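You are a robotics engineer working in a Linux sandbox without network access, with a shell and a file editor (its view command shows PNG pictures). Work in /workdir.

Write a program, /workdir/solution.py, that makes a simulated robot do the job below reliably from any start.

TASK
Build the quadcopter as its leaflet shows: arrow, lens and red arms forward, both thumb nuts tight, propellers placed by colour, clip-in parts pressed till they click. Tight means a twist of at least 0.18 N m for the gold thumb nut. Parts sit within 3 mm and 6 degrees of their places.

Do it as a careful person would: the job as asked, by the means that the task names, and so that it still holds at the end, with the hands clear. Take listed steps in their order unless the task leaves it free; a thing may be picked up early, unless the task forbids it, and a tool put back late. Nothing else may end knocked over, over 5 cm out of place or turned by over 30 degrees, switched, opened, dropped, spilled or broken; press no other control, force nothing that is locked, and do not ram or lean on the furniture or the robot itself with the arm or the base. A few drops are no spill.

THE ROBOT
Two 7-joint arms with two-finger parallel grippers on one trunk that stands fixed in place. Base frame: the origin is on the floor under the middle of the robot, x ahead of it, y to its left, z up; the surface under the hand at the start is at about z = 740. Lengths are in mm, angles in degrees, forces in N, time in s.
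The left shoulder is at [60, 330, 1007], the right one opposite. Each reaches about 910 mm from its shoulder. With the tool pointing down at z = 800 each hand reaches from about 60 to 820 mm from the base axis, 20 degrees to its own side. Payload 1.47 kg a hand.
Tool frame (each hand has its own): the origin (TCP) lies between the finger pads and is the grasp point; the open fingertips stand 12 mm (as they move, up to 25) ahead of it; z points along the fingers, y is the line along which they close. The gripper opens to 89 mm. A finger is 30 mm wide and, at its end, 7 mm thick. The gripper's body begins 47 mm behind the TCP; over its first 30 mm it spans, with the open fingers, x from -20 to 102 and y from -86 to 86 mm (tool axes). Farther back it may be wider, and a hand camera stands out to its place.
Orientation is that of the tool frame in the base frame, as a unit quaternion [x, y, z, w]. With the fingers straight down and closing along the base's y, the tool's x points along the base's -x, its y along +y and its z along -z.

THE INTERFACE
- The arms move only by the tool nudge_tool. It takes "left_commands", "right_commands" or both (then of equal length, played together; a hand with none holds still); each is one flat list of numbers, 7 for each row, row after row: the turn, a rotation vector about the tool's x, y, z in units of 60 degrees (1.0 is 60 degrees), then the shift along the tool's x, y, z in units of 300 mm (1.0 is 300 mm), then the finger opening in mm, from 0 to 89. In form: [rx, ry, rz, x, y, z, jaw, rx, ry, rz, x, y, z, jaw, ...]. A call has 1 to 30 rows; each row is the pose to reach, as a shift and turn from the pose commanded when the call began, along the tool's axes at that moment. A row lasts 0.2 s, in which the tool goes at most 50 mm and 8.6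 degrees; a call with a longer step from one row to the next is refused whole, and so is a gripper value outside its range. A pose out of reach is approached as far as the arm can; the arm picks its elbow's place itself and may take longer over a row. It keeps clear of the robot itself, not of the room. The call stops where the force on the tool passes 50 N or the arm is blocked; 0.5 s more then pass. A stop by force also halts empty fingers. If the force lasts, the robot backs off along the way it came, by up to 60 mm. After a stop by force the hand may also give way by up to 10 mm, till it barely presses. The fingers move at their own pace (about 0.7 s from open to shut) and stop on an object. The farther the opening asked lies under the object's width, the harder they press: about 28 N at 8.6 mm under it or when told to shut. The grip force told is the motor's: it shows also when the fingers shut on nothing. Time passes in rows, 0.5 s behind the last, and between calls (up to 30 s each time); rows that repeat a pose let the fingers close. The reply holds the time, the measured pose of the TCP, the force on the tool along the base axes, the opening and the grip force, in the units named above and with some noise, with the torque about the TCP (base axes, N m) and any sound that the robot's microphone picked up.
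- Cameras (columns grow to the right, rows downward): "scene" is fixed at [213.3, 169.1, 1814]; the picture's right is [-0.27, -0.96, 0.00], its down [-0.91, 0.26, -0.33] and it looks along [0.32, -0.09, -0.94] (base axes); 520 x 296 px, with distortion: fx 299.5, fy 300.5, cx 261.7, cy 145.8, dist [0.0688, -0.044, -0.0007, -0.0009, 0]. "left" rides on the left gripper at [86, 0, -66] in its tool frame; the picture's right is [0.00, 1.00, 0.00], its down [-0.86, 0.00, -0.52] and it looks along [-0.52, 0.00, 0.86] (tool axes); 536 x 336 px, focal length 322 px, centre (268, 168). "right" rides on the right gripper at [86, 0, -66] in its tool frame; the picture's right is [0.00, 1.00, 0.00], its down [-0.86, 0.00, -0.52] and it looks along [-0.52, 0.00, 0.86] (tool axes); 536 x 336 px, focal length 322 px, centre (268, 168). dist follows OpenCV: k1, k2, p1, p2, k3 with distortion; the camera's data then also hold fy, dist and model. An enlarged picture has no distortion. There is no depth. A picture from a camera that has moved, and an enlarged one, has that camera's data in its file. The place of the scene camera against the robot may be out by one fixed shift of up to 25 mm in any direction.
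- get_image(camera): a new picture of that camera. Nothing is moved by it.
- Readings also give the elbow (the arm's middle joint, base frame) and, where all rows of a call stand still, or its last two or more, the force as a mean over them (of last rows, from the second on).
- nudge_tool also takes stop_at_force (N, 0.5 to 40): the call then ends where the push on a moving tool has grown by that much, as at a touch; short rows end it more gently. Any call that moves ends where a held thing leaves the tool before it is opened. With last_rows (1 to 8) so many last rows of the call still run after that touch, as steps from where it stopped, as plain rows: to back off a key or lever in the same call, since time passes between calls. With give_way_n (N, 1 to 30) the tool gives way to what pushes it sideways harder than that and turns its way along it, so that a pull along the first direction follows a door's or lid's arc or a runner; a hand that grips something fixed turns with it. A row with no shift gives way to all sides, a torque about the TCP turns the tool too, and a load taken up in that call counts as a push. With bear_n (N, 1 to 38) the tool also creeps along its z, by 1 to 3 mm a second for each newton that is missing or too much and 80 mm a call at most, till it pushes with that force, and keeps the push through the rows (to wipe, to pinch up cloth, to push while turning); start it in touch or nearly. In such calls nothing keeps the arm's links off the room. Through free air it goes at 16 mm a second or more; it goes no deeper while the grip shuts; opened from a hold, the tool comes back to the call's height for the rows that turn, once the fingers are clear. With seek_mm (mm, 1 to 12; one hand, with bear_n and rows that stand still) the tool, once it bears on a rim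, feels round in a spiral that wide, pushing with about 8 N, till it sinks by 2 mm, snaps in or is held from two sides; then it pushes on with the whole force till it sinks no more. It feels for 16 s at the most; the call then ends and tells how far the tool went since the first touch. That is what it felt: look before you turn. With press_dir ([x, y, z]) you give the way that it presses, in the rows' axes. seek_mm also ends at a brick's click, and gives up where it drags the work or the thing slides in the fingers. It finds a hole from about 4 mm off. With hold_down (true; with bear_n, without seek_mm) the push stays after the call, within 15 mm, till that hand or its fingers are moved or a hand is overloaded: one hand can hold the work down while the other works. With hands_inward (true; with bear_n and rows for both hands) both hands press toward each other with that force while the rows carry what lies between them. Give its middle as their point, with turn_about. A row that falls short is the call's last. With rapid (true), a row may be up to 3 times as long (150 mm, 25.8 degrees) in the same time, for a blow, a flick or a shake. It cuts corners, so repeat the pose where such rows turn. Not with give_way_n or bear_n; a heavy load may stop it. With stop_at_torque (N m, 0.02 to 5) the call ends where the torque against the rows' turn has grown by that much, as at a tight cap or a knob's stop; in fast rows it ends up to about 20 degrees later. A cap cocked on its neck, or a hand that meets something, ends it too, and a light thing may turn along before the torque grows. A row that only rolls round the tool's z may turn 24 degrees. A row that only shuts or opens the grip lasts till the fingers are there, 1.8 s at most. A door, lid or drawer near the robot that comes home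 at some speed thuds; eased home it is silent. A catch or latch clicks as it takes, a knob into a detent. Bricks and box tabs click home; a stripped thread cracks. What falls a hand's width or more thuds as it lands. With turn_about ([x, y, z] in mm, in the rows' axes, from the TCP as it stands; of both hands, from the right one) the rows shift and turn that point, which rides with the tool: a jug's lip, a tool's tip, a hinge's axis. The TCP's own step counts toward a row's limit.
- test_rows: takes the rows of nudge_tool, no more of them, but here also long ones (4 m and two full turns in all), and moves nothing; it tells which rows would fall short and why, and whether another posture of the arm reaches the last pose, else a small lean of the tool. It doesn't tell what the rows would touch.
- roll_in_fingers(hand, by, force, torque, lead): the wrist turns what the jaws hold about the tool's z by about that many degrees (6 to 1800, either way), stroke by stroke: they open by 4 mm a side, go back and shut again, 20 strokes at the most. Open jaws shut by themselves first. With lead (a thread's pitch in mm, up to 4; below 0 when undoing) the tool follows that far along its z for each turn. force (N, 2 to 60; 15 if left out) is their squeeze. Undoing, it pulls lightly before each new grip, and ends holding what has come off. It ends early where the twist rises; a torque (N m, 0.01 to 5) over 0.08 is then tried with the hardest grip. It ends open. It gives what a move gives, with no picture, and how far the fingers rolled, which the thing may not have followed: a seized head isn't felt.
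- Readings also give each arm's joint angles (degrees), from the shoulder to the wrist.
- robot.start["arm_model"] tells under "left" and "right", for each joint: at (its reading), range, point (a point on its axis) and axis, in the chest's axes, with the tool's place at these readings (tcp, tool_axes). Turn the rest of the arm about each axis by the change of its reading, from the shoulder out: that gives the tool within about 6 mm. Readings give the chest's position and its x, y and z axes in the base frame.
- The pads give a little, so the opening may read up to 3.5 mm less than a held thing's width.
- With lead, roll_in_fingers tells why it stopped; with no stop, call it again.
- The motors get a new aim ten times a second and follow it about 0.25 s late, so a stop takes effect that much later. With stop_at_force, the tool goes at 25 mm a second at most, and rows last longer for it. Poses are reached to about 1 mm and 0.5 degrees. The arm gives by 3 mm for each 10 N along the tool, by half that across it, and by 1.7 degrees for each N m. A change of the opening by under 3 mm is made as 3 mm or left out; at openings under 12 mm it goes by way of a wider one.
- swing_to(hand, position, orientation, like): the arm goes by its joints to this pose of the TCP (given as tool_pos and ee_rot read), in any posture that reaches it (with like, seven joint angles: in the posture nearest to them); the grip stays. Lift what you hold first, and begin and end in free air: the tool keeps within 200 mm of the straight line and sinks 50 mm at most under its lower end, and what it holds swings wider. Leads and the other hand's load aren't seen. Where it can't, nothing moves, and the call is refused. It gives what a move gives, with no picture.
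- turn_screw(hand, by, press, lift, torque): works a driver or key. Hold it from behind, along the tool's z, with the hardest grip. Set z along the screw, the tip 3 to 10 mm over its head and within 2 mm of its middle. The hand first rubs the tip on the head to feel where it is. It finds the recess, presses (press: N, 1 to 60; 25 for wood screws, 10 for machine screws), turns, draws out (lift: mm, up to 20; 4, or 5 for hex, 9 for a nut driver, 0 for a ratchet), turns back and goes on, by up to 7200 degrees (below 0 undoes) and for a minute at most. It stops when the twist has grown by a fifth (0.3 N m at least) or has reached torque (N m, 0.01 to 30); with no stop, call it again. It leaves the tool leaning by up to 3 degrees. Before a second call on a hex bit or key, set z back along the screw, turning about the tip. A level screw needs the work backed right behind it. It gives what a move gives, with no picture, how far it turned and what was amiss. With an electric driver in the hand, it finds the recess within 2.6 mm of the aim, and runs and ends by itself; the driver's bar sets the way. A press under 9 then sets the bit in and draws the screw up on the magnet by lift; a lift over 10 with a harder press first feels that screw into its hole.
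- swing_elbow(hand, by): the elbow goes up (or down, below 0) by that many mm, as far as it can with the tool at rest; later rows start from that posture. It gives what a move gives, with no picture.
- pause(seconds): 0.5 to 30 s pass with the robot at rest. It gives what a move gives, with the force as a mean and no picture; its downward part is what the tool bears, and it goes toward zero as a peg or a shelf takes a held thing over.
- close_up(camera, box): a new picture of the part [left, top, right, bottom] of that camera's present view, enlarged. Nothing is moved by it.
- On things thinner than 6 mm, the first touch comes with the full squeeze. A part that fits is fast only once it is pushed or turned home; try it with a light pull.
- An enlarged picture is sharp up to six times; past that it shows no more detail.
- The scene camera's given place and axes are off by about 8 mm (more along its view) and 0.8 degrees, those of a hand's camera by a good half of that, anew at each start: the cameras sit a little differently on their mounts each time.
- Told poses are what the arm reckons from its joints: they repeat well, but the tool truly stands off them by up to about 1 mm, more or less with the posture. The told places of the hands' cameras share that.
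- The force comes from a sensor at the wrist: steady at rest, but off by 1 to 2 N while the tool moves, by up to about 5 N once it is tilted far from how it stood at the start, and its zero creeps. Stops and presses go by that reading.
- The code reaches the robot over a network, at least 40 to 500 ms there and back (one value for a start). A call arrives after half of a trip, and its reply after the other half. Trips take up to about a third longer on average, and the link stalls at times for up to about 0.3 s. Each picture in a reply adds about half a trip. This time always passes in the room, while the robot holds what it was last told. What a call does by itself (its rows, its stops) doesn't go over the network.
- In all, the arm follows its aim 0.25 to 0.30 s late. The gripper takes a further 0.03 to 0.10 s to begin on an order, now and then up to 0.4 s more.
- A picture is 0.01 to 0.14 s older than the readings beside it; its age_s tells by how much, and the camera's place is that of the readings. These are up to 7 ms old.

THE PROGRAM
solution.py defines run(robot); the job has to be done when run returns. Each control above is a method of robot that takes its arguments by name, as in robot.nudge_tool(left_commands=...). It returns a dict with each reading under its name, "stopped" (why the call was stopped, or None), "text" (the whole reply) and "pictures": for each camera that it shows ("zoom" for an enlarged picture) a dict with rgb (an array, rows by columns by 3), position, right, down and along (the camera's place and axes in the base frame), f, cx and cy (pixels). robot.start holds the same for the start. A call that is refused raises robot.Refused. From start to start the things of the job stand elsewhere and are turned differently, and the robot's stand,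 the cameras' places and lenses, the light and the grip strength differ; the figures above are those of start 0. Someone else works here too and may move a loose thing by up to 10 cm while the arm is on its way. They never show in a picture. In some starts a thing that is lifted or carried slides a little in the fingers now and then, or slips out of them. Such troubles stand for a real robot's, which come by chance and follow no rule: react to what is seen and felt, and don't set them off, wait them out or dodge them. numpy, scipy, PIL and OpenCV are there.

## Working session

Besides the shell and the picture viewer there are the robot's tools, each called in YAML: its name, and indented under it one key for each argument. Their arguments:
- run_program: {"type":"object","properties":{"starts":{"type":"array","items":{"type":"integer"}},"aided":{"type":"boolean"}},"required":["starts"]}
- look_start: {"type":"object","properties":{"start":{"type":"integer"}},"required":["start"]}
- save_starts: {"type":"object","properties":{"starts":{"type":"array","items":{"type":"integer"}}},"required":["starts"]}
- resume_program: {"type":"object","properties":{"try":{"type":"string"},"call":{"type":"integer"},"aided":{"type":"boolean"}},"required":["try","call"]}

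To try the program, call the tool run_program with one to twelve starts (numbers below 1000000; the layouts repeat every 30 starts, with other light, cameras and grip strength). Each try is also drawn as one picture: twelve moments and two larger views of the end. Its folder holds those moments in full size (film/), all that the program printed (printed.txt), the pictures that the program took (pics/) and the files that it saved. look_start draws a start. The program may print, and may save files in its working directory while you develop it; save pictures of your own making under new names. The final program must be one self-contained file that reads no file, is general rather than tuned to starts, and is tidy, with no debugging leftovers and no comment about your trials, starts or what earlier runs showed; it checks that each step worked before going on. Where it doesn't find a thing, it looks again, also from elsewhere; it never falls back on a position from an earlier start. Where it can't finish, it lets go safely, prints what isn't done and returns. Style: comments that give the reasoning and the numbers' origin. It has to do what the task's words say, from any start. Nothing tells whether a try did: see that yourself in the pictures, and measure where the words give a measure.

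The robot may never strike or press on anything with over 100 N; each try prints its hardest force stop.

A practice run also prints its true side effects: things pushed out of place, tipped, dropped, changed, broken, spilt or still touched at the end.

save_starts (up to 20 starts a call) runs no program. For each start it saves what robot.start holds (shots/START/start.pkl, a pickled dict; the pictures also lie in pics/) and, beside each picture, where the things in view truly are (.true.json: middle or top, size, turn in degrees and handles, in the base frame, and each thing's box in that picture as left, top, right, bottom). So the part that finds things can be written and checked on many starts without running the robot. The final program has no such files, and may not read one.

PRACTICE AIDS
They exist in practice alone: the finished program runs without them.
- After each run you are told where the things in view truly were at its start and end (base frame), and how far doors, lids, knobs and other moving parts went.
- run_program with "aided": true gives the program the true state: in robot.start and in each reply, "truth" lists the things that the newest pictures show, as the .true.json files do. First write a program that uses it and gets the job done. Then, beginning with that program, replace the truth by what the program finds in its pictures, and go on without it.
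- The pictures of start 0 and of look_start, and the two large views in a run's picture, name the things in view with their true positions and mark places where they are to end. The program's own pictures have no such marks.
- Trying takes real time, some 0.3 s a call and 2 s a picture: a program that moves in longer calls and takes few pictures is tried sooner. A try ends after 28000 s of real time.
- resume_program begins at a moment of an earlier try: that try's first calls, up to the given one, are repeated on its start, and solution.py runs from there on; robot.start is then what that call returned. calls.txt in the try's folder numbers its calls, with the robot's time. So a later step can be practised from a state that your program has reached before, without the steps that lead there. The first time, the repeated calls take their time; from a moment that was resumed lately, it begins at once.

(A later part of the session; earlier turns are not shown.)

```bash
cd /workdir; cat src/a_geometry.py src/b_parts.py
```

```text
"""Builds the quadcopter of the leaflet with two arms and their hand cameras."""
import functools
import heapq
import itertools
import re

import cv2
import numpy as np
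from scipy.optimize import least_squares
from scipy.spatial import ConvexHull, cKDTree
from scipy.spatial.transform import Rotation

# ---------------------------------------------------------------------------
# Poses are 4 x 4 matrices; lengths are in mm and angles in degrees.
# ---------------------------------------------------------------------------
X, Y, Z = np.eye(3)


def pose(p=(0, 0, 0), R=None):
    T = np.eye(4)
    T[:3, 3] = p
    if R is not None:
        T[:3, :3] = R
    return T


def shift(x=0.0, y=0.0, z=0.0):
    return pose((x, y, z))


def turn(axis, degrees):
    return pose(R=cv2.Rodrigues(np.radians(degrees) * unit(axis))[0])


def inv(T):
    return pose(-T[:3, :3].T @ T[:3, 3], T[:3, :3].T)


def carry(T, points):
    return np.asarray(points, float) @ T[:3, :3].T + T[:3, 3]


def norm(v):
    return np.linalg.norm(v, axis=-1)


def unit(v):
    v = np.asarray(v, float)
    return v / np.maximum(norm(v), 1e-12)[..., None]


def twist(T):
    """A pose as six numbers: rotation vector (radians), then shift."""
    return np.r_[Rotation.from_matrix(T[:3, :3]).as_rotvec(), T[:3, 3]]


def untwist(v):
    return pose(v[3:], cv2.Rodrigues(np.array(v[:3], float))[0])


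def angle_between(a, b):
    return np.degrees(np.arccos(np.clip(unit(a) @ unit(b), -1, 1)))


def gap(A, B):
    """Distance and angle between two poses."""
    v = twist(inv(A) @ B)
    return norm(v[3:]), np.degrees(norm(v[:3]))


def heading(v):
    return np.degrees(np.arctan2(v[1], v[0]))


def wrap(degrees):
    return (degrees + 180) % 360 - 180


def turned_about(T, point, rotation):
    """T turned about a point, by a rotation given in the outer frame."""
    return pose(point) @ rotation @ pose(-np.asarray(point)) @ T


def swing(a, b):
    """The least rotation that takes direction a to direction b."""
    axis = np.cross(unit(a), unit(b))
    if norm(axis) < 1e-9:
        axis = np.cross(a, X if abs(unit(a)[0]) < 0.9 else Y)
    return turn(axis, angle_between(a, b))


class Shape:
    """A union of convex solids, each given as (colour, corner points).

    It serves the vision (outlines and what hides them) and the planning
    (what a finger would touch) alike.
    """

    def __init__(self, solids):
        self.solids = [(colour, np.asarray(points, float)) for colour, points in solids]
        self.colours = [colour for colour, _ in solids]
        planes, self.first, samples = [], [], []
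        for index, (_, points) in enumerate(self.solids):
            hull = ConvexHull(points)
            self.first.append(sum(map(len, planes)))
            _, faces = np.unique(hull.equations.round(4), axis=0, return_index=True)
            planes.append(hull.equations[faces])
            for i, neighbours in enumerate(hull.neighbors):
                for k, j in enumerate(neighbours):
                    n1, n2 = hull.equations[i, :3], hull.equations[j, :3]
                    if j < i or n1 @ n2 > 0.9999:
                        continue
                    a, b = points[np.delete(hull.simplices[i], k)]
                    count = max(1, round(norm(b - a) / 2.0))
                    samples += [np.r_[a + (b - a) * (m + 0.5) / count, unit(b - a), n1, n2,
                                      norm(b - a) / count, index] for m in range(count)]
        self.planes = np.vstack(planes).astype(np.float32)
        # One row for every 2 mm of edge: place, direction, both faces' normals, length, solid.
        self.edges = np.array(samples)
        self.points = np.vstack([points for _, points in self.solids])
        self.low, self.high = self.points.min(0), self.points.max(0)
        self.middle = (self.low + self.high) / 2
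        self.radius = norm(self.points - self.middle).max()
        probes = np.vstack([self.points, self.edges[:, :3]])
        self.probes = probes[np.unique(np.round(probes / 2), axis=0, return_index=True)[1]]

    def cast(self, eye, rays):
        """For each ray from the eye: distance to the first solid hit (or inf) and its index."""
        slope = rays.astype(np.float32) @ self.planes[:, :3].T
        slope[np.abs(slope) < 1e-7] = 1e-7
        along = -(self.planes[:, :3] @ eye + self.planes[:, 3]).astype(np.float32) / slope
        enter = np.maximum.reduceat(np.where(slope < 0, along, -np.inf), self.first, axis=1)
        leave = np.minimum.reduceat(np.where(slope > 0, along, np.inf), self.first, axis=1)
        enter = np.where((enter < leave) & (enter > 0), enter, np.inf)
        return enter.min(1), enter.argmin(1)

    def clearance(self, points):
        """A lower bound of each point's distance from the shape; negative inside."""
        heights = points.astype(np.float32) @ self.planes[:, :3].T + self.planes[:, 3]
        return np.maximum.reduceat(heights, self.first, axis=1).min(1)


def room(shape, T, others, enough=8.0):
    """The least distance from a shape at T to any of the other (shape, pose) pairs, up to enough."""
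    least = enough
    for other, place in others:
        into = inv(place) @ T
        if norm(carry(into, shape.middle) - other.middle) < shape.radius + other.radius + least:
            for solid, points in ((other, carry(into, shape.probes)), (shape, carry(inv(into), other.probes))):
                near = points[np.all((points > solid.low - least) & (points < solid.high + least), axis=1)]
                if len(near):
                    least = min(least, float(solid.clearance(near).min()))
    return least


def lowest(shape, T):
    return carry(T, shape.points)[:, 2].min()


def prism(outline, z0, z1):
    return [(x, y, z) for x, y in outline for z in (z0, z1)]


def rectangle(width, length, x=0.0, y=0.0, corner=0.0):
    """Outline of a rectangle, with rounded corners of that radius."""
    if not corner:
        return [(x + a * width / 2, y + b * length / 2) for a in (-1, 1) for b in (-1, 1)]
    return [(x + a * (width / 2 - corner + corner * np.cos(t)), y + b * (length / 2 - corner + corner * np.sin(t)))
            for a in (-1, 1) for b in (-1, 1) for t in np.radians([0, 30, 60, 90])]


def circle(diameter, x=0.0, y=0.0, sides=20):
    # The polygon is made a little larger, so that it is as often outside the circle as inside.
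    r = diameter / 2 * (1 + (np.pi / sides) ** 2 / 3)
    return [(x + r * np.cos(t), y + r * np.sin(t)) for t in np.arange(sides) * 2 * np.pi / sides]


def bevelled(outline, z0, z1, bevel):
    """A prism whose top edge is broken by that much."""
    outline = np.array(outline)
    middle, half = outline.mean(0), np.ptp(outline, axis=0) / 2
    return prism(outline, z0, z1 - bevel) + prism(middle + (outline - middle) * (1 - bevel / half), z1, z1)[::2]


def walls(width, length, thickness, z0, z1, y=0.0):
    """The four walls of an open teal frame with these outer measures."""
    return [("teal", prism(outline, z0, z1)) for s in (-1, 1) for outline in (
        rectangle(thickness, length, s * (width - thickness) / 2, y),
        rectangle(width, thickness, 0, y + s * (length - thickness) / 2))]


# ---------------------------------------------------------------------------
# The kit. All measures were taken from enlarged pictures of its parts. Each part's z points up
# and its y forward when it is in place, and its origin lies in its underside.
# ---------------------------------------------------------------------------
def disc(diameter, z, x=0.0, y=0.0):
    """A hole's mouth, as a flat mark."""
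    return "hole", prism(circle(diameter, x, y, 12), z, z + 0.02)


def level(outline, z):
    return [(x, y, z) for x, y in outline]


def hub_solids():
    plate = [prism(outline, 8.6, 12) for outline in (
        rectangle(79.8, 60), rectangle(59.7, 131.7, corner=4), rectangle(37.7, 204.6, 0, 2.5, 4))]
    plate += [carry(turn(Z, a), prism(rectangle(29.7, 137.6, corner=4), 8.6, 12)) for a in (45, -45)]
    pins = [carry(turn(Z, a), prism(circle(5, r, 0, 8), 12, 29)) for a in (45, 135, 225, 315) for r in (37.5, 58.5)]
    studs = [prism(circle(6, 0, y, 8), 12, 48.5) for y in (-56, 56)]
    return ([("black", solid) for solid in plate] + [("steel", solid) for solid in pins + studs]
            + walls(36.55, 36.55, 1.85, 12, 17.3) + walls(32.7, 28.5, 2.95, 12, 21.5, 90)
            + [("teal", prism(circle(17.7, 0, -87), 12, 33.2)), disc(8.3, 33.2, 0, -87),
               ("white", prism([(-8.3, 25.8), (8.3, 25.8), (0, 44.5)], 12, 12.8)),
               ("foot", prism(rectangle(14, 186), 0, 8.6))])


def arm_solids(colour):
    """x runs outward; the holes at -62.5 and -41.5 go on the pins, the motor stands at 50."""
    beam = prism([(-34.6, -9), (-34.6, 9)], 15, 34) + prism([(38, -9), (38, 9)], 22.6, 34)
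    dots = [("copper", carry(shift(50) @ turn(Z, a), prism(circle(3.9, 8.85, 0, 10), 52.4, 52.42))) for a in range(0, 360, 60)]
    return [(colour, prism(rectangle(35.2, 21.9, -52.2, 0, 2), 12.1, 34)), (colour, beam),
            (colour, prism(circle(31.6, 50), 23.5, 34)), ("foot", prism(rectangle(8, 10, 51), 0, 23.5)),
            ("steel", prism(circle(26, 50), 34, 37.6)), ("black", prism(circle(27.4, 50), 37.6, 48.9)),
            ("pale", prism(circle(27.4, 50), 48.9, 49.7) + level(circle(22.7, 50), 52.4)),
            ("steel", prism(circle(5, 50, 0, 8), 52.4, 62)), disc(5.7, 34, -62.5), disc(5.7, 34, -41.5)] + dots


BLADE_LEVEL = 5.25  # 2 mm under the middle of a propeller's hub, which alone tells its top from its underside


def propeller_solids(colour, hand):
    """The blades lie along x; hand is the sense of their pitch."""
    stations = [(7, 6.6, 4), (13, 9.2, 4.6), (20, 16.1, 6.3), (28, 18.5, 5.5), (40, 16.4, 3.6), (58, 11.1, 1.6),
                (76, 5.9, 0.7)]  # radius, chord, rise across the chord
    cuts = [[(r, u * chord / 2, BLADE_LEVEL + hand * u * rise / 2 + v / 2) for u in (-1, 1) for v in (-1, 1)]
            for r, chord, rise in stations]
    blades = [(colour, carry(turn(Z, a), cuts[i] + cuts[i + 1])) for a in (0, 180) for i in range(len(cuts) - 1)]
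    return [(colour, bevelled(circle(15.6), 0, 14.5, 0.3)), disc(5.2, 14.5), disc(5.2, -0.02)] + blades


def plate_solids():
    corners = [(45.9, 43.5), (44.2, 47), (17.3, 66.8), (14.3, 67.8)]
    outline = [(a * x, b * y) for a in (-1, 1) for b in (-1, 1) for x, y in corners]
    return [("black", prism(outline, 0, 3))] + walls(41.05, 74.9, 3.1, 3, 14)


def controller_solids():
    return [("dark", bevelled(rectangle(32, 32, corner=3), 0, 16, 1)),
            ("white", prism([(-9.2, 0.9), (9.2, 0.9), (0, 13.1)], 16, 16.02)),
            ("white", prism(rectangle(6.2, 9, 0, -3.6), 16, 16.02))]


def battery_solids():
    def piece(width, height, y0, y1):
        return carry(shift(z=13) @ turn(X, -90), prism(rectangle(width, height, corner=2), y0, y1))
    return [("gold", piece(34.3, 26.4, -27, 27)), ("black", piece(33.7, 26, 27, 33.8)),
            ("black", piece(33.7, 26, -33.8, -27))]


def camera_solids():
    lens = carry(shift(z=20.5) @ turn(X, -90), prism(circle(13.8), 10, 20.8))
    return [("blue", bevelled(rectangle(25.7, 21.7, corner=2), 0, 30.2, 1)), ("black", lens)]


def nut_solids():
    return [("gold", prism(circle(25.7), 12, 21.7)), ("gold", prism(circle(15.9), 0.2, 12)),
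            disc(6.6, 21.7), disc(6.6, 0.18)]


def mast_solids():
    return [("black", prism(circle(7.5, sides=12), 1, 71) + level(circle(5.5, sides=12), 0)),
            ("black", level(circle(7.5, sides=12), 66.6) + level(circle(15.2, sides=12), 71.1)),
            ("black", prism(circle(43.6), 71.1, 81.4) + level(circle(37.7), 84.4))]


def arm_board_solids():
    """With the block for the arms' roots and two rails for the top plate."""
    return [("wood", prism(rectangle(330, 170, corner=4), 0, 8)), ("wood", prism(rectangle(216, 42, -49, -51), 8, 20)),
            ("wood", prism(rectangle(86, 10, 111, 35), 8, 18)), ("wood", prism(rectangle(86, 10, 111, -35), 8, 18))]


def propeller_board_solids():
    """With four pegs on spacers and a holder for the mast."""
    solids = [("wood", prism(rectangle(330, 180, corner=4), 0, 8)), ("wood", prism(circle(24, 130, -60, 12), 8, 28))]
    for x in (-140, -90, -40, 10):
        solids += [("wood", prism(circle(14, x, 0, 8), 8, 14)), ("steel", prism(circle(4, x, 0, 6), 14, 25))]
    return solids


class Pinch:
    """A place where the fingers can take a part.

    middle and half give the box of the part that lies between the pads, across the line along
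    which they close. cost ranks the pinches of a part; only a firm one can press the part home.
    """

    def __init__(self, middle, across, width, half, cost=0.0, firm=True):
        self.middle, self.across, self.width = np.array(middle, float), unit(across), width
        self.half, self.cost, self.firm = np.array(half, float), cost, firm


class Kind:
    """A kind of part.

    key: the colour by which it is first noticed. rests: the part's directions that can point up
    when it lies still, the usual one first. folds: how many turns about z look the same (0 for a
    round part).
    """

    def __init__(self, name, solids, key, count, rests, folds, pinches=()):
        self.name, self.shape, self.key, self.count = name, Shape(solids), key, count
        self.rests, self.folds, self.pinches = [unit(up) for up in rests], folds, pinches


def all_round(z, width, half, cost=0.0, firm=True):
    return [Pinch((0, 0, z), carry(turn(Z, a), Y), width, (0, 0, half), cost, firm) for a in range(0, 180, 15)]


HUB_PINCHES = [Pinch((0, 0, 10.3), X, 80, (0, 15, 1.7)), Pinch((0, -84, 10.3), X, 37.7, (0, 15, 1.7), 2),
               Pinch((0, 86, 10.3), X, 37.7, (0, 15, 1.7), 2)]
PLATE_PINCHES = ([Pinch((0, y, 9), X, 41, (0, 15, 5), abs(y) / 25) for y in (0, -14, 14, -28, 28)]
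                 + [Pinch((x, 0, 9), Y, 75, (8, 0, 5), 0.5 + abs(x) / 25) for x in (0, -13, 13)]
                 + [Pinch((0, y, 1.5), Z, 3, (12, 8, 0), 2, False) for y in (-58, 58)])
ARM_PINCHES = ([Pinch((x, 0, 27), Y, 18, (15, 0, 6), cost) for x, cost in ((-16, 0), (0, 0.3), (16, 0.6))]
               + [Pinch((-52, 0, 25), Y, 22, (15, 0, 9), 0.8), Pinch((-52, 0, 23), Z, 22, (15, 9, 0), 1, False),
                  Pinch((0, 0, 26), Z, 16.5, (15, 9, 0), 1, False), Pinch((50, 0, 28.7), Y, 31.6, (0, 0, 5), 1.5, False)])
# A blade is taken by its faces only: held edge to edge it would flip over between the pads.
PROPELLER_PINCHES = ([Pinch((0, 0, 7.3), Y, 15.6, (0, 0, 7)), Pinch((0, 0, 7.3), Z, 14.5, (6, 6, 0), 1, False)]
                     + [Pinch((x, 0, BLADE_LEVEL), Z, 5, (12, 6, 0), 2, False) for x in (-45, 45)])
BATTERY_PINCHES = ([Pinch((0, y, 17), X, 34.3, (0, 12, 7), abs(y) / 20) for y in (0, -12, 12, -24, 24)]
                   + [Pinch((0, 0, 17), Y, 67.6, (12, 0, 7), 0.6), Pinch((0, 0, 13), Z, 26.4, (14, 20, 0), 1, False)])
NUT_PINCHES = all_round(16.9, 25.7, 4.8) + all_round(5.5, 15.9, 5.3, 0.5, False)
CAMERA_PINCHES = [Pinch((0, 0, 21), X, 25.7, (0, 9, 8)), Pinch((0, 5, 20.5), Y, 31.7, (6, 0, 6), 1.5),
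                  Pinch((0, 0, 15.1), Z, 30.2, (10, 9, 0), 1, False)]
MAST_PINCHES = all_round(76.3, 43.6, 5) + all_round(40, 7.5, 15, 1, False)
CONTROLLER_PINCHES = [Pinch((0, 0, 11), X, 32, (0, 13, 4)), Pinch((0, 0, 11), Y, 32, (13, 0, 4)),
                      Pinch((0, 0, 8), Z, 16, (13, 13, 0), 1, False)]

ARM_BOARD = Kind("arm board", arm_board_solids(), "wood", 1, [Z], 2)
PROPELLER_BOARD = Kind("propeller board", propeller_board_solids(), "wood", 1, [Z], 2)
HUB = Kind("hub plate", hub_solids(), "teal", 1, [Z], 1, HUB_PINCHES)
PLATE = Kind("top plate", plate_solids(), "teal", 1, [Z], 2, PLATE_PINCHES)
RED_ARM = Kind("red arm", arm_solids("red"), "red", 2, [Z, Y, -Y], 1, ARM_PINCHES)
WHITE_ARM = Kind("white arm", arm_solids("white"), "white", 2, [Z, Y, -Y], 1, ARM_PINCHES)
ORANGE = Kind("orange propeller", propeller_solids("orange", -1), "orange", 2, [Z, Y, -Z], 2, PROPELLER_PINCHES)
GREEN = Kind("green propeller", propeller_solids("green", 1), "green", 2, [Z, Y, -Z], 2, PROPELLER_PINCHES)
BATTERY = Kind("battery", battery_solids(), "gold", 1, [Z, X], 2, BATTERY_PINCHES)
NUT = Kind("thumb nut", nut_solids(), "gold", 2, [Z, -Z, X], 0, NUT_PINCHES)
CAMERA = Kind("nose camera", camera_solids(), "blue", 1, [Z, X, -X, Y, -Y, -Z], 1, CAMERA_PINCHES)
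MAST = Kind("GPS mast", mast_solids(), "black", 1, [X, (1, 0, 0.25), -Z], 0, MAST_PINCHES)
CONTROLLER = Kind("flight controller", controller_solids(), "white", 1, [Z], 1, CONTROLLER_PINCHES)
PROPELLERS, ARMS = [ORANGE, GREEN], [RED_ARM, WHITE_ARM]
# Large things come first, so that their pixels are not taken for small ones.
PARTS = [HUB, PLATE, RED_ARM, WHITE_ARM, ORANGE, GREEN, BATTERY, NUT, CAMERA, MAST, CONTROLLER]
BOARDS = [ARM_BOARD, PROPELLER_BOARD]


# ---------------------------------------------------------------------------
# The hand, in the tool frame
# ---------------------------------------------------------------------------
LENS = pose((86.4, 0, -66.1), Rotation.from_matrix([[0, -0.8559, -0.5171], [1, 0, 0], [0, -0.5171, 0.8559]]).as_matrix())


def tip_reach(opening):
    """How far the fingertips stand ahead of the TCP; felt by touching the bench."""
    return float(np.interp(opening, [0, 20, 35, 50, 70, 89], [24.6, 25, 24.3, 22.5, 18.2, 12]))


def finger_solids(opening):
    """Pad, its backing and the links of both fingers."""
    tip, half = tip_reach(opening), opening / 2
    elbow = np.interp(opening, [0, 20, 89], [56, 62, 88]), np.interp(opening, [0, 20, 89], [-38, -42, -68])
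    solids = []
    for s in (-1, 1):
        solids += [prism(rectangle(30, 7, 0, s * (half + 3.5)), tip - 40, tip),
                   prism(rectangle(18, 6.5, 0, s * (half + 10.2)), tip - 40, tip - 8),
                   prism(rectangle(30, 17, 0, s * (half + 8.5)), tip - 54, tip - 39),
                   [(x, s * y, z) for x in (-11, 11) for y, z in (
                       (half + 17, tip - 42), (half + 5, tip - 50), elbow, (50, -88))]]
    return [("black", solid) for solid in solids]


def hand_solids(opening):
    """The fingers, the gripper's body with its plug, the camera on its stalk, and the wrist."""
    body = level(rectangle(44, 106), -46) + level(rectangle(76, 100), -155)
    stalk = prism(rectangle(36, 30, 88), -92, -50) + level(rectangle(10, 12, 35), -140)
    return finger_solids(opening) + [("body", solid) for solid in (
        body, stalk, prism(rectangle(30, 32, -42), -118, -82), prism(circle(100, sides=8), -290, -155))]


@functools.lru_cache(maxsize=None)
def fingers(opening):
    return Shape(finger_solids(opening))


@functools.lru_cache(maxsize=None)
def whole_hand(opening):
    return Shape(hand_solids(opening))
```

```bash
cd /workdir; cat src/c_vision.py
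```

```text
# ---------------------------------------------------------------------------
# Vision
# ---------------------------------------------------------------------------
def ramp(value, zero, one):
    return np.clip((value - zero) / (one - zero), 0, 1)


def band(value, low, high, soft):
    return np.minimum(ramp(value, low - soft, low + soft), ramp(value, high + soft, high - soft))


# How much a pixel looks like each material, from its hue (degrees), its saturation and its
# brightness, all taken after the bench's grey has been scaled to (1, 1, 1).
LOOKS = {
    "teal": lambda h, s, v: band(h, 160, 196, 5) * ramp(s, 0.18, 0.34) * ramp(v, 0.2, 0.35),
    "green": lambda h, s, v: band(h, 95, 158, 5) * ramp(s, 0.14, 0.3) * ramp(v, 0.2, 0.35),
    "blue": lambda h, s, v: band(h, 203, 245, 5) * ramp(s, 0.25, 0.42) * ramp(v, 0.2, 0.35),
    "red": lambda h, s, v: band(wrap(h), -25, 8, 4) * ramp(s, 0.3, 0.5) * ramp(v, 0.2, 0.35),
    "orange": lambda h, s, v: band(wrap(h), 7, 26, 3) * ramp(s, 0.3, 0.5) * ramp(v, 0.5, 0.8),
    "copper": lambda h, s, v: band(h, 12, 55, 5) * ramp(s, 0.2, 0.35) * ramp(v, 0.25, 0.4),
    "gold": lambda h, s, v: band(h, 30, 62, 4) * ramp(s + np.clip(h - 34, 0, 12) / 30, 0.6, 0.72) * ramp(v, 0.25, 0.4),
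    "white": lambda h, s, v: ramp(s, 0.3, 0.18) * ramp(v, 1.1, 1.3),
    "pale": lambda h, s, v: ramp(s, 0.42, 0.3) * ramp(v, 0.3, 0.55),
    "black": lambda h, s, v: ramp(v, 0.62, 0.42) * ramp(s * v, 0.2, 0.12),
    "dark": lambda h, s, v: ramp(v, 1.15, 0.7) * ramp(s * v, 0.2, 0.12),
    "wood": lambda h, s, v: band(h, 24, 42, 3) * band(s, 0.25, 0.58, 0.04) * ramp(v, 0.3, 0.5),
    "paper": lambda h, s, v: band(h, 15, 60, 5) * band(s, 0.07, 0.26, 0.02) * ramp(v, 0.8, 1.0),
    "hole": lambda h, s, v: ramp(v, 1.2, 0.7),
    # White as it may look anywhere, also in the shadow of the hand.
    "lit": lambda h, s, v: ramp(s, 0.35, 0.2) * (0.6 * ramp(v, 0.25, 0.45) + 0.4 * ramp(v, 1.1, 1.3)),
}
# Greys: whether they are brighter or darker than what lies round them.
NEUTRAL = {"white": 1, "black": -1, "dark": -1, "hole": -1, "pale": 0}
# What a pixel of that colour counts when a whole part is matched; unlisted colours count 1.
TELLING = {"black": 0.6, "dark": 0.4, "pale": 0, "copper": 0, "hole": 0, "steel": 0, "foot": 0}


class Picture:
    """A picture with the pose of its camera (axes: right, down, along)."""

    def __init__(self, data, correction, grey):
        self.f, self.centre = data["f"], np.array([data["cx"], data["cy"]])
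        axes = np.array([data["right"], data["down"], data["along"]]).T
        self.told = pose(data["position"], Rotation.from_matrix(axes).as_matrix())
        self.camera, self.tool = self.told @ correction, self.told @ inv(LENS)
        self.raw, self.size = data["rgb"], np.array(data["rgb"].shape[1::-1])
        self.hands, self.blockers = [], []  # (shape, pose) of the fingers, and of all else that may hide a part
        self.balance(grey)

    def balance(self, grey):
        self.rgb = self.raw.astype(np.float32) / np.float32(grey)
        self.smooth = cv2.GaussianBlur(self.rgb, (0, 0), 0.8)
        self.hsv = cv2.split(cv2.cvtColor(self.smooth, cv2.COLOR_RGB2HSV))
        self.maps = {}

    def likeness(self, colour):
        if colour not in self.maps:
            like = LOOKS[colour](*self.hsv)
            if colour == "gold":  # a nut's flat faces can glare so that no colour is left in them
                like = np.maximum(like, ramp(self.raw[..., :2].min(2).astype(float), 240, 250))
            self.maps[colour] = like.astype(np.float32)
        return self.maps[colour]

    def project(self, points):
        """Pixels (counted so that the first pixel's middle is 0) and depths of base-frame points."""
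        local = carry(inv(self.camera), points)
        depth = np.maximum(local[..., 2], 1e-3)
        return local[..., :2] / depth[..., None] * self.f + self.centre - 0.5, depth

    def rays(self, pixels):
        flat = (np.asarray(pixels, float) + 0.5 - self.centre) / self.f
        return unit(np.concatenate([flat, np.ones_like(flat[..., :1])], -1)) @ self.camera[:3, :3].T

    def on_level(self, pixels, z):
        rays, eye = self.rays(pixels), self.camera[:3, 3]
        return eye + rays * ((z - eye[2]) / rays[..., 2:])

    def shows(self, pixels, margin=0):
        return np.all((pixels >= margin) & (pixels <= self.size - 1 - margin), axis=-1)


def sample(image, pixels):
    pixels = pixels.astype(np.float32)
    return cv2.remap(image, pixels[..., 0], pixels[..., 1], cv2.INTER_LINEAR, borderMode=cv2.BORDER_REPLICATE)


def in_the_way(other, shape, into, eye):
    """Whether the ball round another shape can hide any of this one; into leads to the other's frame."""
    sight, aside = shape.middle - eye, carry(inv(into), other.middle) - eye
    share = np.clip(aside @ sight / (sight @ sight), 0, 1)
    return norm(aside - share * sight) < other.radius + share * shape.radius


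def outline(shape, T, picture):
    """The points of a shape where the picture should show a change of colour.

    These are the rims of its solids as seen from the camera. Two rays, just inside and just
    outside each, tell whether it is in view and which colours meet there. White sides lie in
    shade and look like the bench, so of white solids the rims of the lit faces are taken.
    """
    eye, colours = carry(inv(T), picture.camera[:3, 3]), np.array(shape.colours)
    edges = shape.edges
    normals = edges[:, 6:12].reshape(-1, 2, 3)
    counts = ((edges[:, None, :3] - eye) * normals).sum(2) < 0
    white = colours[edges[:, 13].astype(int)] == "white"
    counts[white] &= normals[white] @ T[2, :3] > 0.6
    rim = (counts[:, 0] != counts[:, 1]) & picture.shows(picture.project(carry(T, edges[:, :3]))[0], 3)
    edges, white, face = edges[rim], white[rim], counts[rim].argmax(1)
    near, far = (normals[rim][np.arange(len(edges)), k] for k in (face, 1 - face))
    view = edges[:, :3] - eye
    across = np.cross(unit(view), edges[:, 3:6])
    length = edges[:, 12] * norm(across)
    outward = far - near * (near * far).sum(1, keepdims=True)
    across = unit(across) * np.sign((across * outward).sum(1))[:, None]
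    rays = unit(np.vstack([view - 0.2 * across, view + 0.2 * across]))
    reach, solid = shape.cast(eye, rays)
    colour = np.where(np.isfinite(reach), colours[solid], "")
    own = colours[edges[:, 13].astype(int)]
    count, distance = len(edges), norm(view)
    drops = white & (np.abs(((eye + rays[count:] * np.minimum(reach[count:], 1e4)[:, None] - edges[:, :3]) * near).sum(1)) > 0.05)
    keep = (colour[:count] == own) & (reach[:count] > distance - 8) & ((colour[count:] != own) | drops)
    keep &= np.isin(own, list(LOOKS)) & (length > 0.1) & (reach[count:] > distance - 1.5)
    index = np.flatnonzero(keep)
    for other, place in picture.hands + picture.blockers:
        into = inv(place) @ T
        if not len(index) or not in_the_way(other, shape, into, eye):
            continue
        # A wider berth here: the other thing's place is known less well than the shape itself.
        beside = unit(np.vstack([view[index] + s * 0.8 * across[index] for s in (-1, 1)]))
        hidden = other.cast(carry(into, eye), beside @ into[:3, :3].T)[0].reshape(2, -1).min(0)
        index = index[hidden > distance[index] - 1]
    return edges[index, :3], across[index], length[index], own[index], colour[count:][index]


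def find_edges(shape, T, picture, reach):
    """Seeks each point of the outline within reach (mm) across its edge.

    A find is a plane through the camera in which the point has to lie. Returned are the points
    (shape's frame), the planes' normals (base frame), each point's length of edge and how
    clearly it was found (0 to 1).
    """
    points, across, length, inside, outside = outline(shape, T, picture)
    if not len(points):
        return points, across, length, length
    pixels, depth = picture.project(carry(T, points))
    normal = unit(picture.project(carry(T, points + 0.1 * across))[0] - pixels)
    tangent = normal[:, ::-1] * (1, -1)
    scale = picture.f / np.median(depth)
    half = int(np.clip(reach * scale, 3, 60))
    side = int(np.clip(0.6 * scale, 2, 4))
    steps = np.arange(-half - side, half + side + 1)
    line = pixels[:, None] + steps[None, :, None] * normal[:, None]
    offsets = [t * tangent[:, None] * np.clip(0.4 * scale, 0.7, 2.5) for t in (-1, 0, 1)]
    # The square root evens out the contrast of dark and bright edges.
    profile = np.sqrt(sum(sample(picture.smooth, line + offset) for offset in offsets) / 3 + 0.02)
    slope = norm(profile[:, side + 1:1 - side] - profile[:, side - 1:-side - 1])
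    fits = np.zeros_like(slope)
    for colour, beyond in set(zip(inside, outside)):
        rows = (inside == colour) & (outside == beyond)
        like = sample(picture.likeness("lit" if colour == "white" else colour), line[rows])
        within, without = like[:, :-2 * side], like[:, 2 * side:]
        if colour in NEUTRAL:
            # Greys can't be told from the bench by their hue; the step's sign has to serve.
            step = (profile[rows, :-2 * side] - profile[rows, 2 * side:]).mean(2) * NEUTRAL[colour]
            fits[rows] = within * (ramp(step, 0.0, 0.06) if NEUTRAL[colour] else 1)
            if colour == "white":
                fits[rows] = np.maximum(fits[rows], within * ramp(without, 0.3, 0.1))
        else:
            fits[rows] = within * (1 - 0.85 * without)
        if beyond in LOOKS and beyond != "white":
            fits[rows] *= 0.3 + 0.7 * sample(picture.likeness(beyond), line[rows])[:, 2 * side:]
    peak = np.zeros_like(slope, bool)
    peak[:, 1:-1] = (slope[:, 1:-1] >= slope[:, :-2]) & (slope[:, 1:-1] > slope[:, 2:])
    clear = peak * fits * slope / (slope + 0.03) * ramp(slope, 0.01, 0.025) * picture.shows(line[:, side:-side], 1)
    best = np.clip((clear * (1 - 0.5 * (steps[side:-side] / half) ** 2)).argmax(1), 1, 2 * half - 1)
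    rows = np.arange(len(points))
    a, b, c = (slope[rows, best + k] for k in (-1, 0, 1))
    found = pixels + normal * (best - half + np.clip(0.5 * (a - c) / np.minimum(a - 2 * b + c, -1e-6), -1, 1))[:, None]
    planes = unit(np.cross(picture.rays(found - tangent), picture.rays(found + tangent)))
    planes *= np.sign((planes * (across @ T[:3, :3].T)).sum(1))[:, None]
    return points, planes, length, clear[rows, best]


class Fit:
    """A fitted pose: T, its information matrix (shape's frame), and the length and share of
    the outline that lies on edges of the pictures."""

    def __init__(self, T, information, matched, expected):
        self.T, self.information = T, information
        self.matched, self.share = matched, matched / max(expected, 1e-6)
        self.merit = self.share * np.sqrt(matched)


def stiffness(degrees, mm):
    """Information matrix of a pose that is known to within these spreads (one or three each)."""
    return np.diag(np.r_[np.radians(degrees) * np.ones(3), mm * np.ones(3)] ** -2.0)


def fit_pose(shape, T, pictures, prior, reaches=(4, 2, 1)):
    """Moves the shape from T until its outline lies on the pictures' edges.

    prior is the information matrix of the first T, in the shape's frame.
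    """
    # Blur makes a part look a little fatter or thinner, which would pass for nearness. So how far
    # all edges lie out, counted in their spreads, is a seventh unknown.
    first, swell, known = T, 0.0, np.diag([0.0] * 6 + [0.5])
    known[:6, :6] = prior
    for reach in reaches:
        finds = [(picture, find_edges(shape, T, picture, reach)) for picture in pictures]
        points, planes, length, clear = (np.concatenate([find[k] for _, find in finds]) for k in range(4))
        eyes = np.vstack([np.tile(picture.camera[:3, 3], (len(find[0]), 1)) for picture, find in finds])
        pixel = np.concatenate([norm(carry(T, find[0]) - picture.camera[:3, 3]) / picture.f for picture, find in finds])
        # An edge is good to a third of a pixel, and the models to about 0.15 mm; the errors
        # along 10 mm of one edge are taken to be one and the same.
        spread = np.hypot(0.15, 0.35 * pixel)
        for soften in (0.5, 0.3, 0.15, 0.08):
            miss = ((carry(T, points) - eyes) * planes).sum(1) + swell * spread
            local = planes @ T[:3, :3]
            J = np.c_[np.cross(points, local), local, spread]
            weight = clear * length / 10 / spread ** 2 / (1 + (miss / (1.5 * spread + soften * reach)) ** 2) ** 2
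            information = (J.T * weight) @ J
            step = np.linalg.solve(information + known, -(J.T * weight) @ miss - known @ np.r_[twist(inv(first) @ T), swell])
            T, swell = T @ untwist(step[:6]), np.clip(swell + step[6], -1.5, 1.5)
    miss = ((carry(T, points) - eyes) * planes).sum(1) + swell * spread
    matched = (length * ramp(clear, 0.05, 0.3) * ramp(np.abs(miss), 3.5 * spread, 2 * spread)).sum()
    information = information[:6, :6] - np.outer(information[6, :6], information[6, :6]) / (information + known)[6, 6]
    return Fit(T, information, matched, length.sum())


def paint(shape, T, picture, scale, values, canvas, origin=(0, 0)):
    """Draws a shape's solids, lowest first, each with the value of its colour."""
    eye = picture.camera[:3, 3]
    corners = [carry(T, points) for _, points in shape.solids]
    ends = np.cumsum([len(points) for points in corners])
    pixels = np.split((picture.project(np.vstack(corners))[0] + 0.5) * scale - 0.5 - origin, ends[:-1])
    toward = unit(unit(eye - T[:3, 3]) + 2 * Z)
    for i in np.argsort([points.mean(0) @ toward for points in corners]):
        if shape.colours[i] in values:
            hull = cv2.convexHull(np.clip(pixels[i] * 16, -1e6, 1e6).astype(np.int32))
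            cv2.fillConvexPoly(canvas, hull, values[shape.colours[i]], shift=4)
    return canvas


def cover(picture, items, margin):
    """Mask of the pixels that these (shape, pose) pairs hide, widened by margin pixels."""
    mask = np.zeros(picture.size[::-1], np.uint8)
    for shape, T in items:
        if carry(inv(picture.camera) @ T, shape.middle)[2] > 20:
            paint(shape, T, picture, 1.0, dict.fromkeys(shape.colours, 1), mask)
    return cv2.dilate(mask, np.ones((2 * margin + 1,) * 2, np.uint8))


def lying(kind, up, yaw, x, y, floor):
    """The pose of a part that rests on the floor with its middle over (x, y)."""
    T = turn(Z, yaw) @ swing(up, Z)
    T[:3, 3] = np.array([x, y, 0]) - carry(T, kind.shape.middle)
    T[2, 3] += floor - carry(T, kind.shape.points)[:, 2].min()
    return T


def match_coarse(kind, picture, spot, radius, floor, hidden, rests):
    """Tries a kind in all its rests and headings within radius of a spot.

    Each try is drawn and slid over the picture's colours at 1.5 mm to the pixel. Returned are
    (score, pose, rest's number), best first; a score is the area in mm2 that fits less the area
    that doesn't.
    """
    centre, depth = picture.project(np.array([spot[0], spot[1], floor + 15]))
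    scale = min(1.0, depth / picture.f / 1.5)
    mm = depth / picture.f / scale
    slack, half = int(radius / mm) + 1, int(kind.shape.radius * 1.2 / mm) + 4
    origin = np.round((centre + 0.5) * scale - 0.5) - half
    colours = [colour for colour in dict.fromkeys(kind.shape.colours) if TELLING.get(colour, 1)]
    values = {colour: colours.index(colour) + 1 if colour in colours else 255 for colour in kind.shape.colours}
    window = np.float32([[scale, 0, (scale - 1) / 2 - origin[0] + slack], [0, scale, (scale - 1) / 2 - origin[1] + slack]])
    votes = []
    for colour in colours:
        vote = (2 * picture.likeness(colour) - 0.8) * (1 - hidden) * np.float32(TELLING.get(colour, 1))
        vote = cv2.blur(vote, (round(1 / scale),) * 2)
        votes.append(cv2.warpAffine(vote, window, (2 * (half + slack) + 1,) * 2))
    tries = []
    for number, up in enumerate(rests):
        upright = abs(up[2]) > 0.99
        span = 360 if not upright else 360 / kind.folds if kind.folds else 1
        for yaw in np.arange(0, span, np.clip(400 / kind.shape.radius, 5, 15)):
            T = lying(kind, up, yaw, spot[0], spot[1], floor)
            labels = paint(kind.shape, T, picture, scale, values, np.zeros((2 * half + 1,) * 2, np.uint8), origin)
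            x, y, w, h = cv2.boundingRect(labels)
            if not w:
                continue
            score = sum(cv2.matchTemplate(vote[y:y + h + 2 * slack, x:x + w + 2 * slack],
                                          (labels[y:y + h, x:x + w] == i + 1).astype(np.float32), cv2.TM_CCORR)
                        for i, vote in enumerate(votes))
            _, best, _, place = cv2.minMaxLoc(score)
            middle = carry(T, kind.shape.middle)
            moved = picture.on_level(picture.project(middle)[0] + (np.array(place) - slack) / scale, middle[2])
            tries.append((best * mm ** 2, pose(moved - middle) @ T, number))
    return sorted(tries, key=lambda entry: -entry[0])


def loose_prior(T, degrees, mm, height):
    """Information of a pose whose height is known better than its place on the bench."""
    up = T[2, :3]
    prior = stiffness(degrees, mm)
    prior[3:, 3:] += np.outer(up, up) / height ** 2
    return prior


def recognise(kind, pictures, spot, radius, floor, hidden, rests):
    """The best fit of a kind near a spot, or None. The first picture is the one searched."""
    tries = match_coarse(kind, pictures[0], spot, radius, floor, hidden, rests)
    best, taken = None, []
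    for score, T, rest in tries:
        if score < 0.55 * tries[0][0] or score < 20 or len(taken) >= 7:
            break
        alike = [other for other, number in taken if number == rest]
        if len(alike) >= 2 or any(gap(T, other)[1] < 40 for other in alike):
            continue
        taken.append((T, rest))
        fit = fit_pose(kind.shape, T, pictures[:1], loose_prior(T, 6, 8, 3), (6, 4, 2))
        if fit.share > 0.25:
            fit = fit_pose(kind.shape, fit.T, pictures, loose_prior(T, 8, 8, 6), (7, 4, 2, 1))
        # An unusual rest has to fit clearly better than the usual one.
        fit.merit *= 0.95 if rest else 1
        if best is None or fit.merit > best.merit:
            best = fit
    return best


def patches(mask):
    """The pixels of each connected patch of a mask, as rows of (column, row)."""
    count, labels, stats, _ = cv2.connectedComponentsWithStats(mask)
    return [np.argwhere(labels == i)[:, ::-1] for i in range(1, count) if stats[i, cv2.CC_STAT_AREA] > 15]


def spots_of(kind, picture, hidden, floor):
    """Places on the bench where the picture shows a patch of a kind's key colour."""
    mm = (picture.camera[2, 3] - floor) / picture.f
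    mask = ((picture.likeness(kind.key) > 0.5) & (hidden == 0)).astype(np.uint8)
    spots = []
    for pixels in patches(cv2.morphologyEx(mask, cv2.MORPH_CLOSE, np.ones((int(4 / mm) + 1,) * 2, np.uint8))):
        # At least a hundredth of the square round the part, at most what three of them could cover.
        if max(40, 0.04 * kind.shape.radius ** 2 * (kind in BOARDS)) < len(pixels) * mm ** 2 < 3 * kind.shape.radius ** 2:
            spots.append(picture.on_level(pixels.mean(0), floor + 15))
    return spots


def bench_grey(pictures):
    """The colour of the bare bench, which fills most of any picture from above."""
    rgb = np.vstack([picture.raw[::4, ::4].reshape(-1, 3) for picture in pictures]).astype(float)
    return np.median(rgb[(np.ptp(rgb, axis=1) < 0.25 * rgb.max(1)) & (rgb.max(1) > 70)], axis=0)
```

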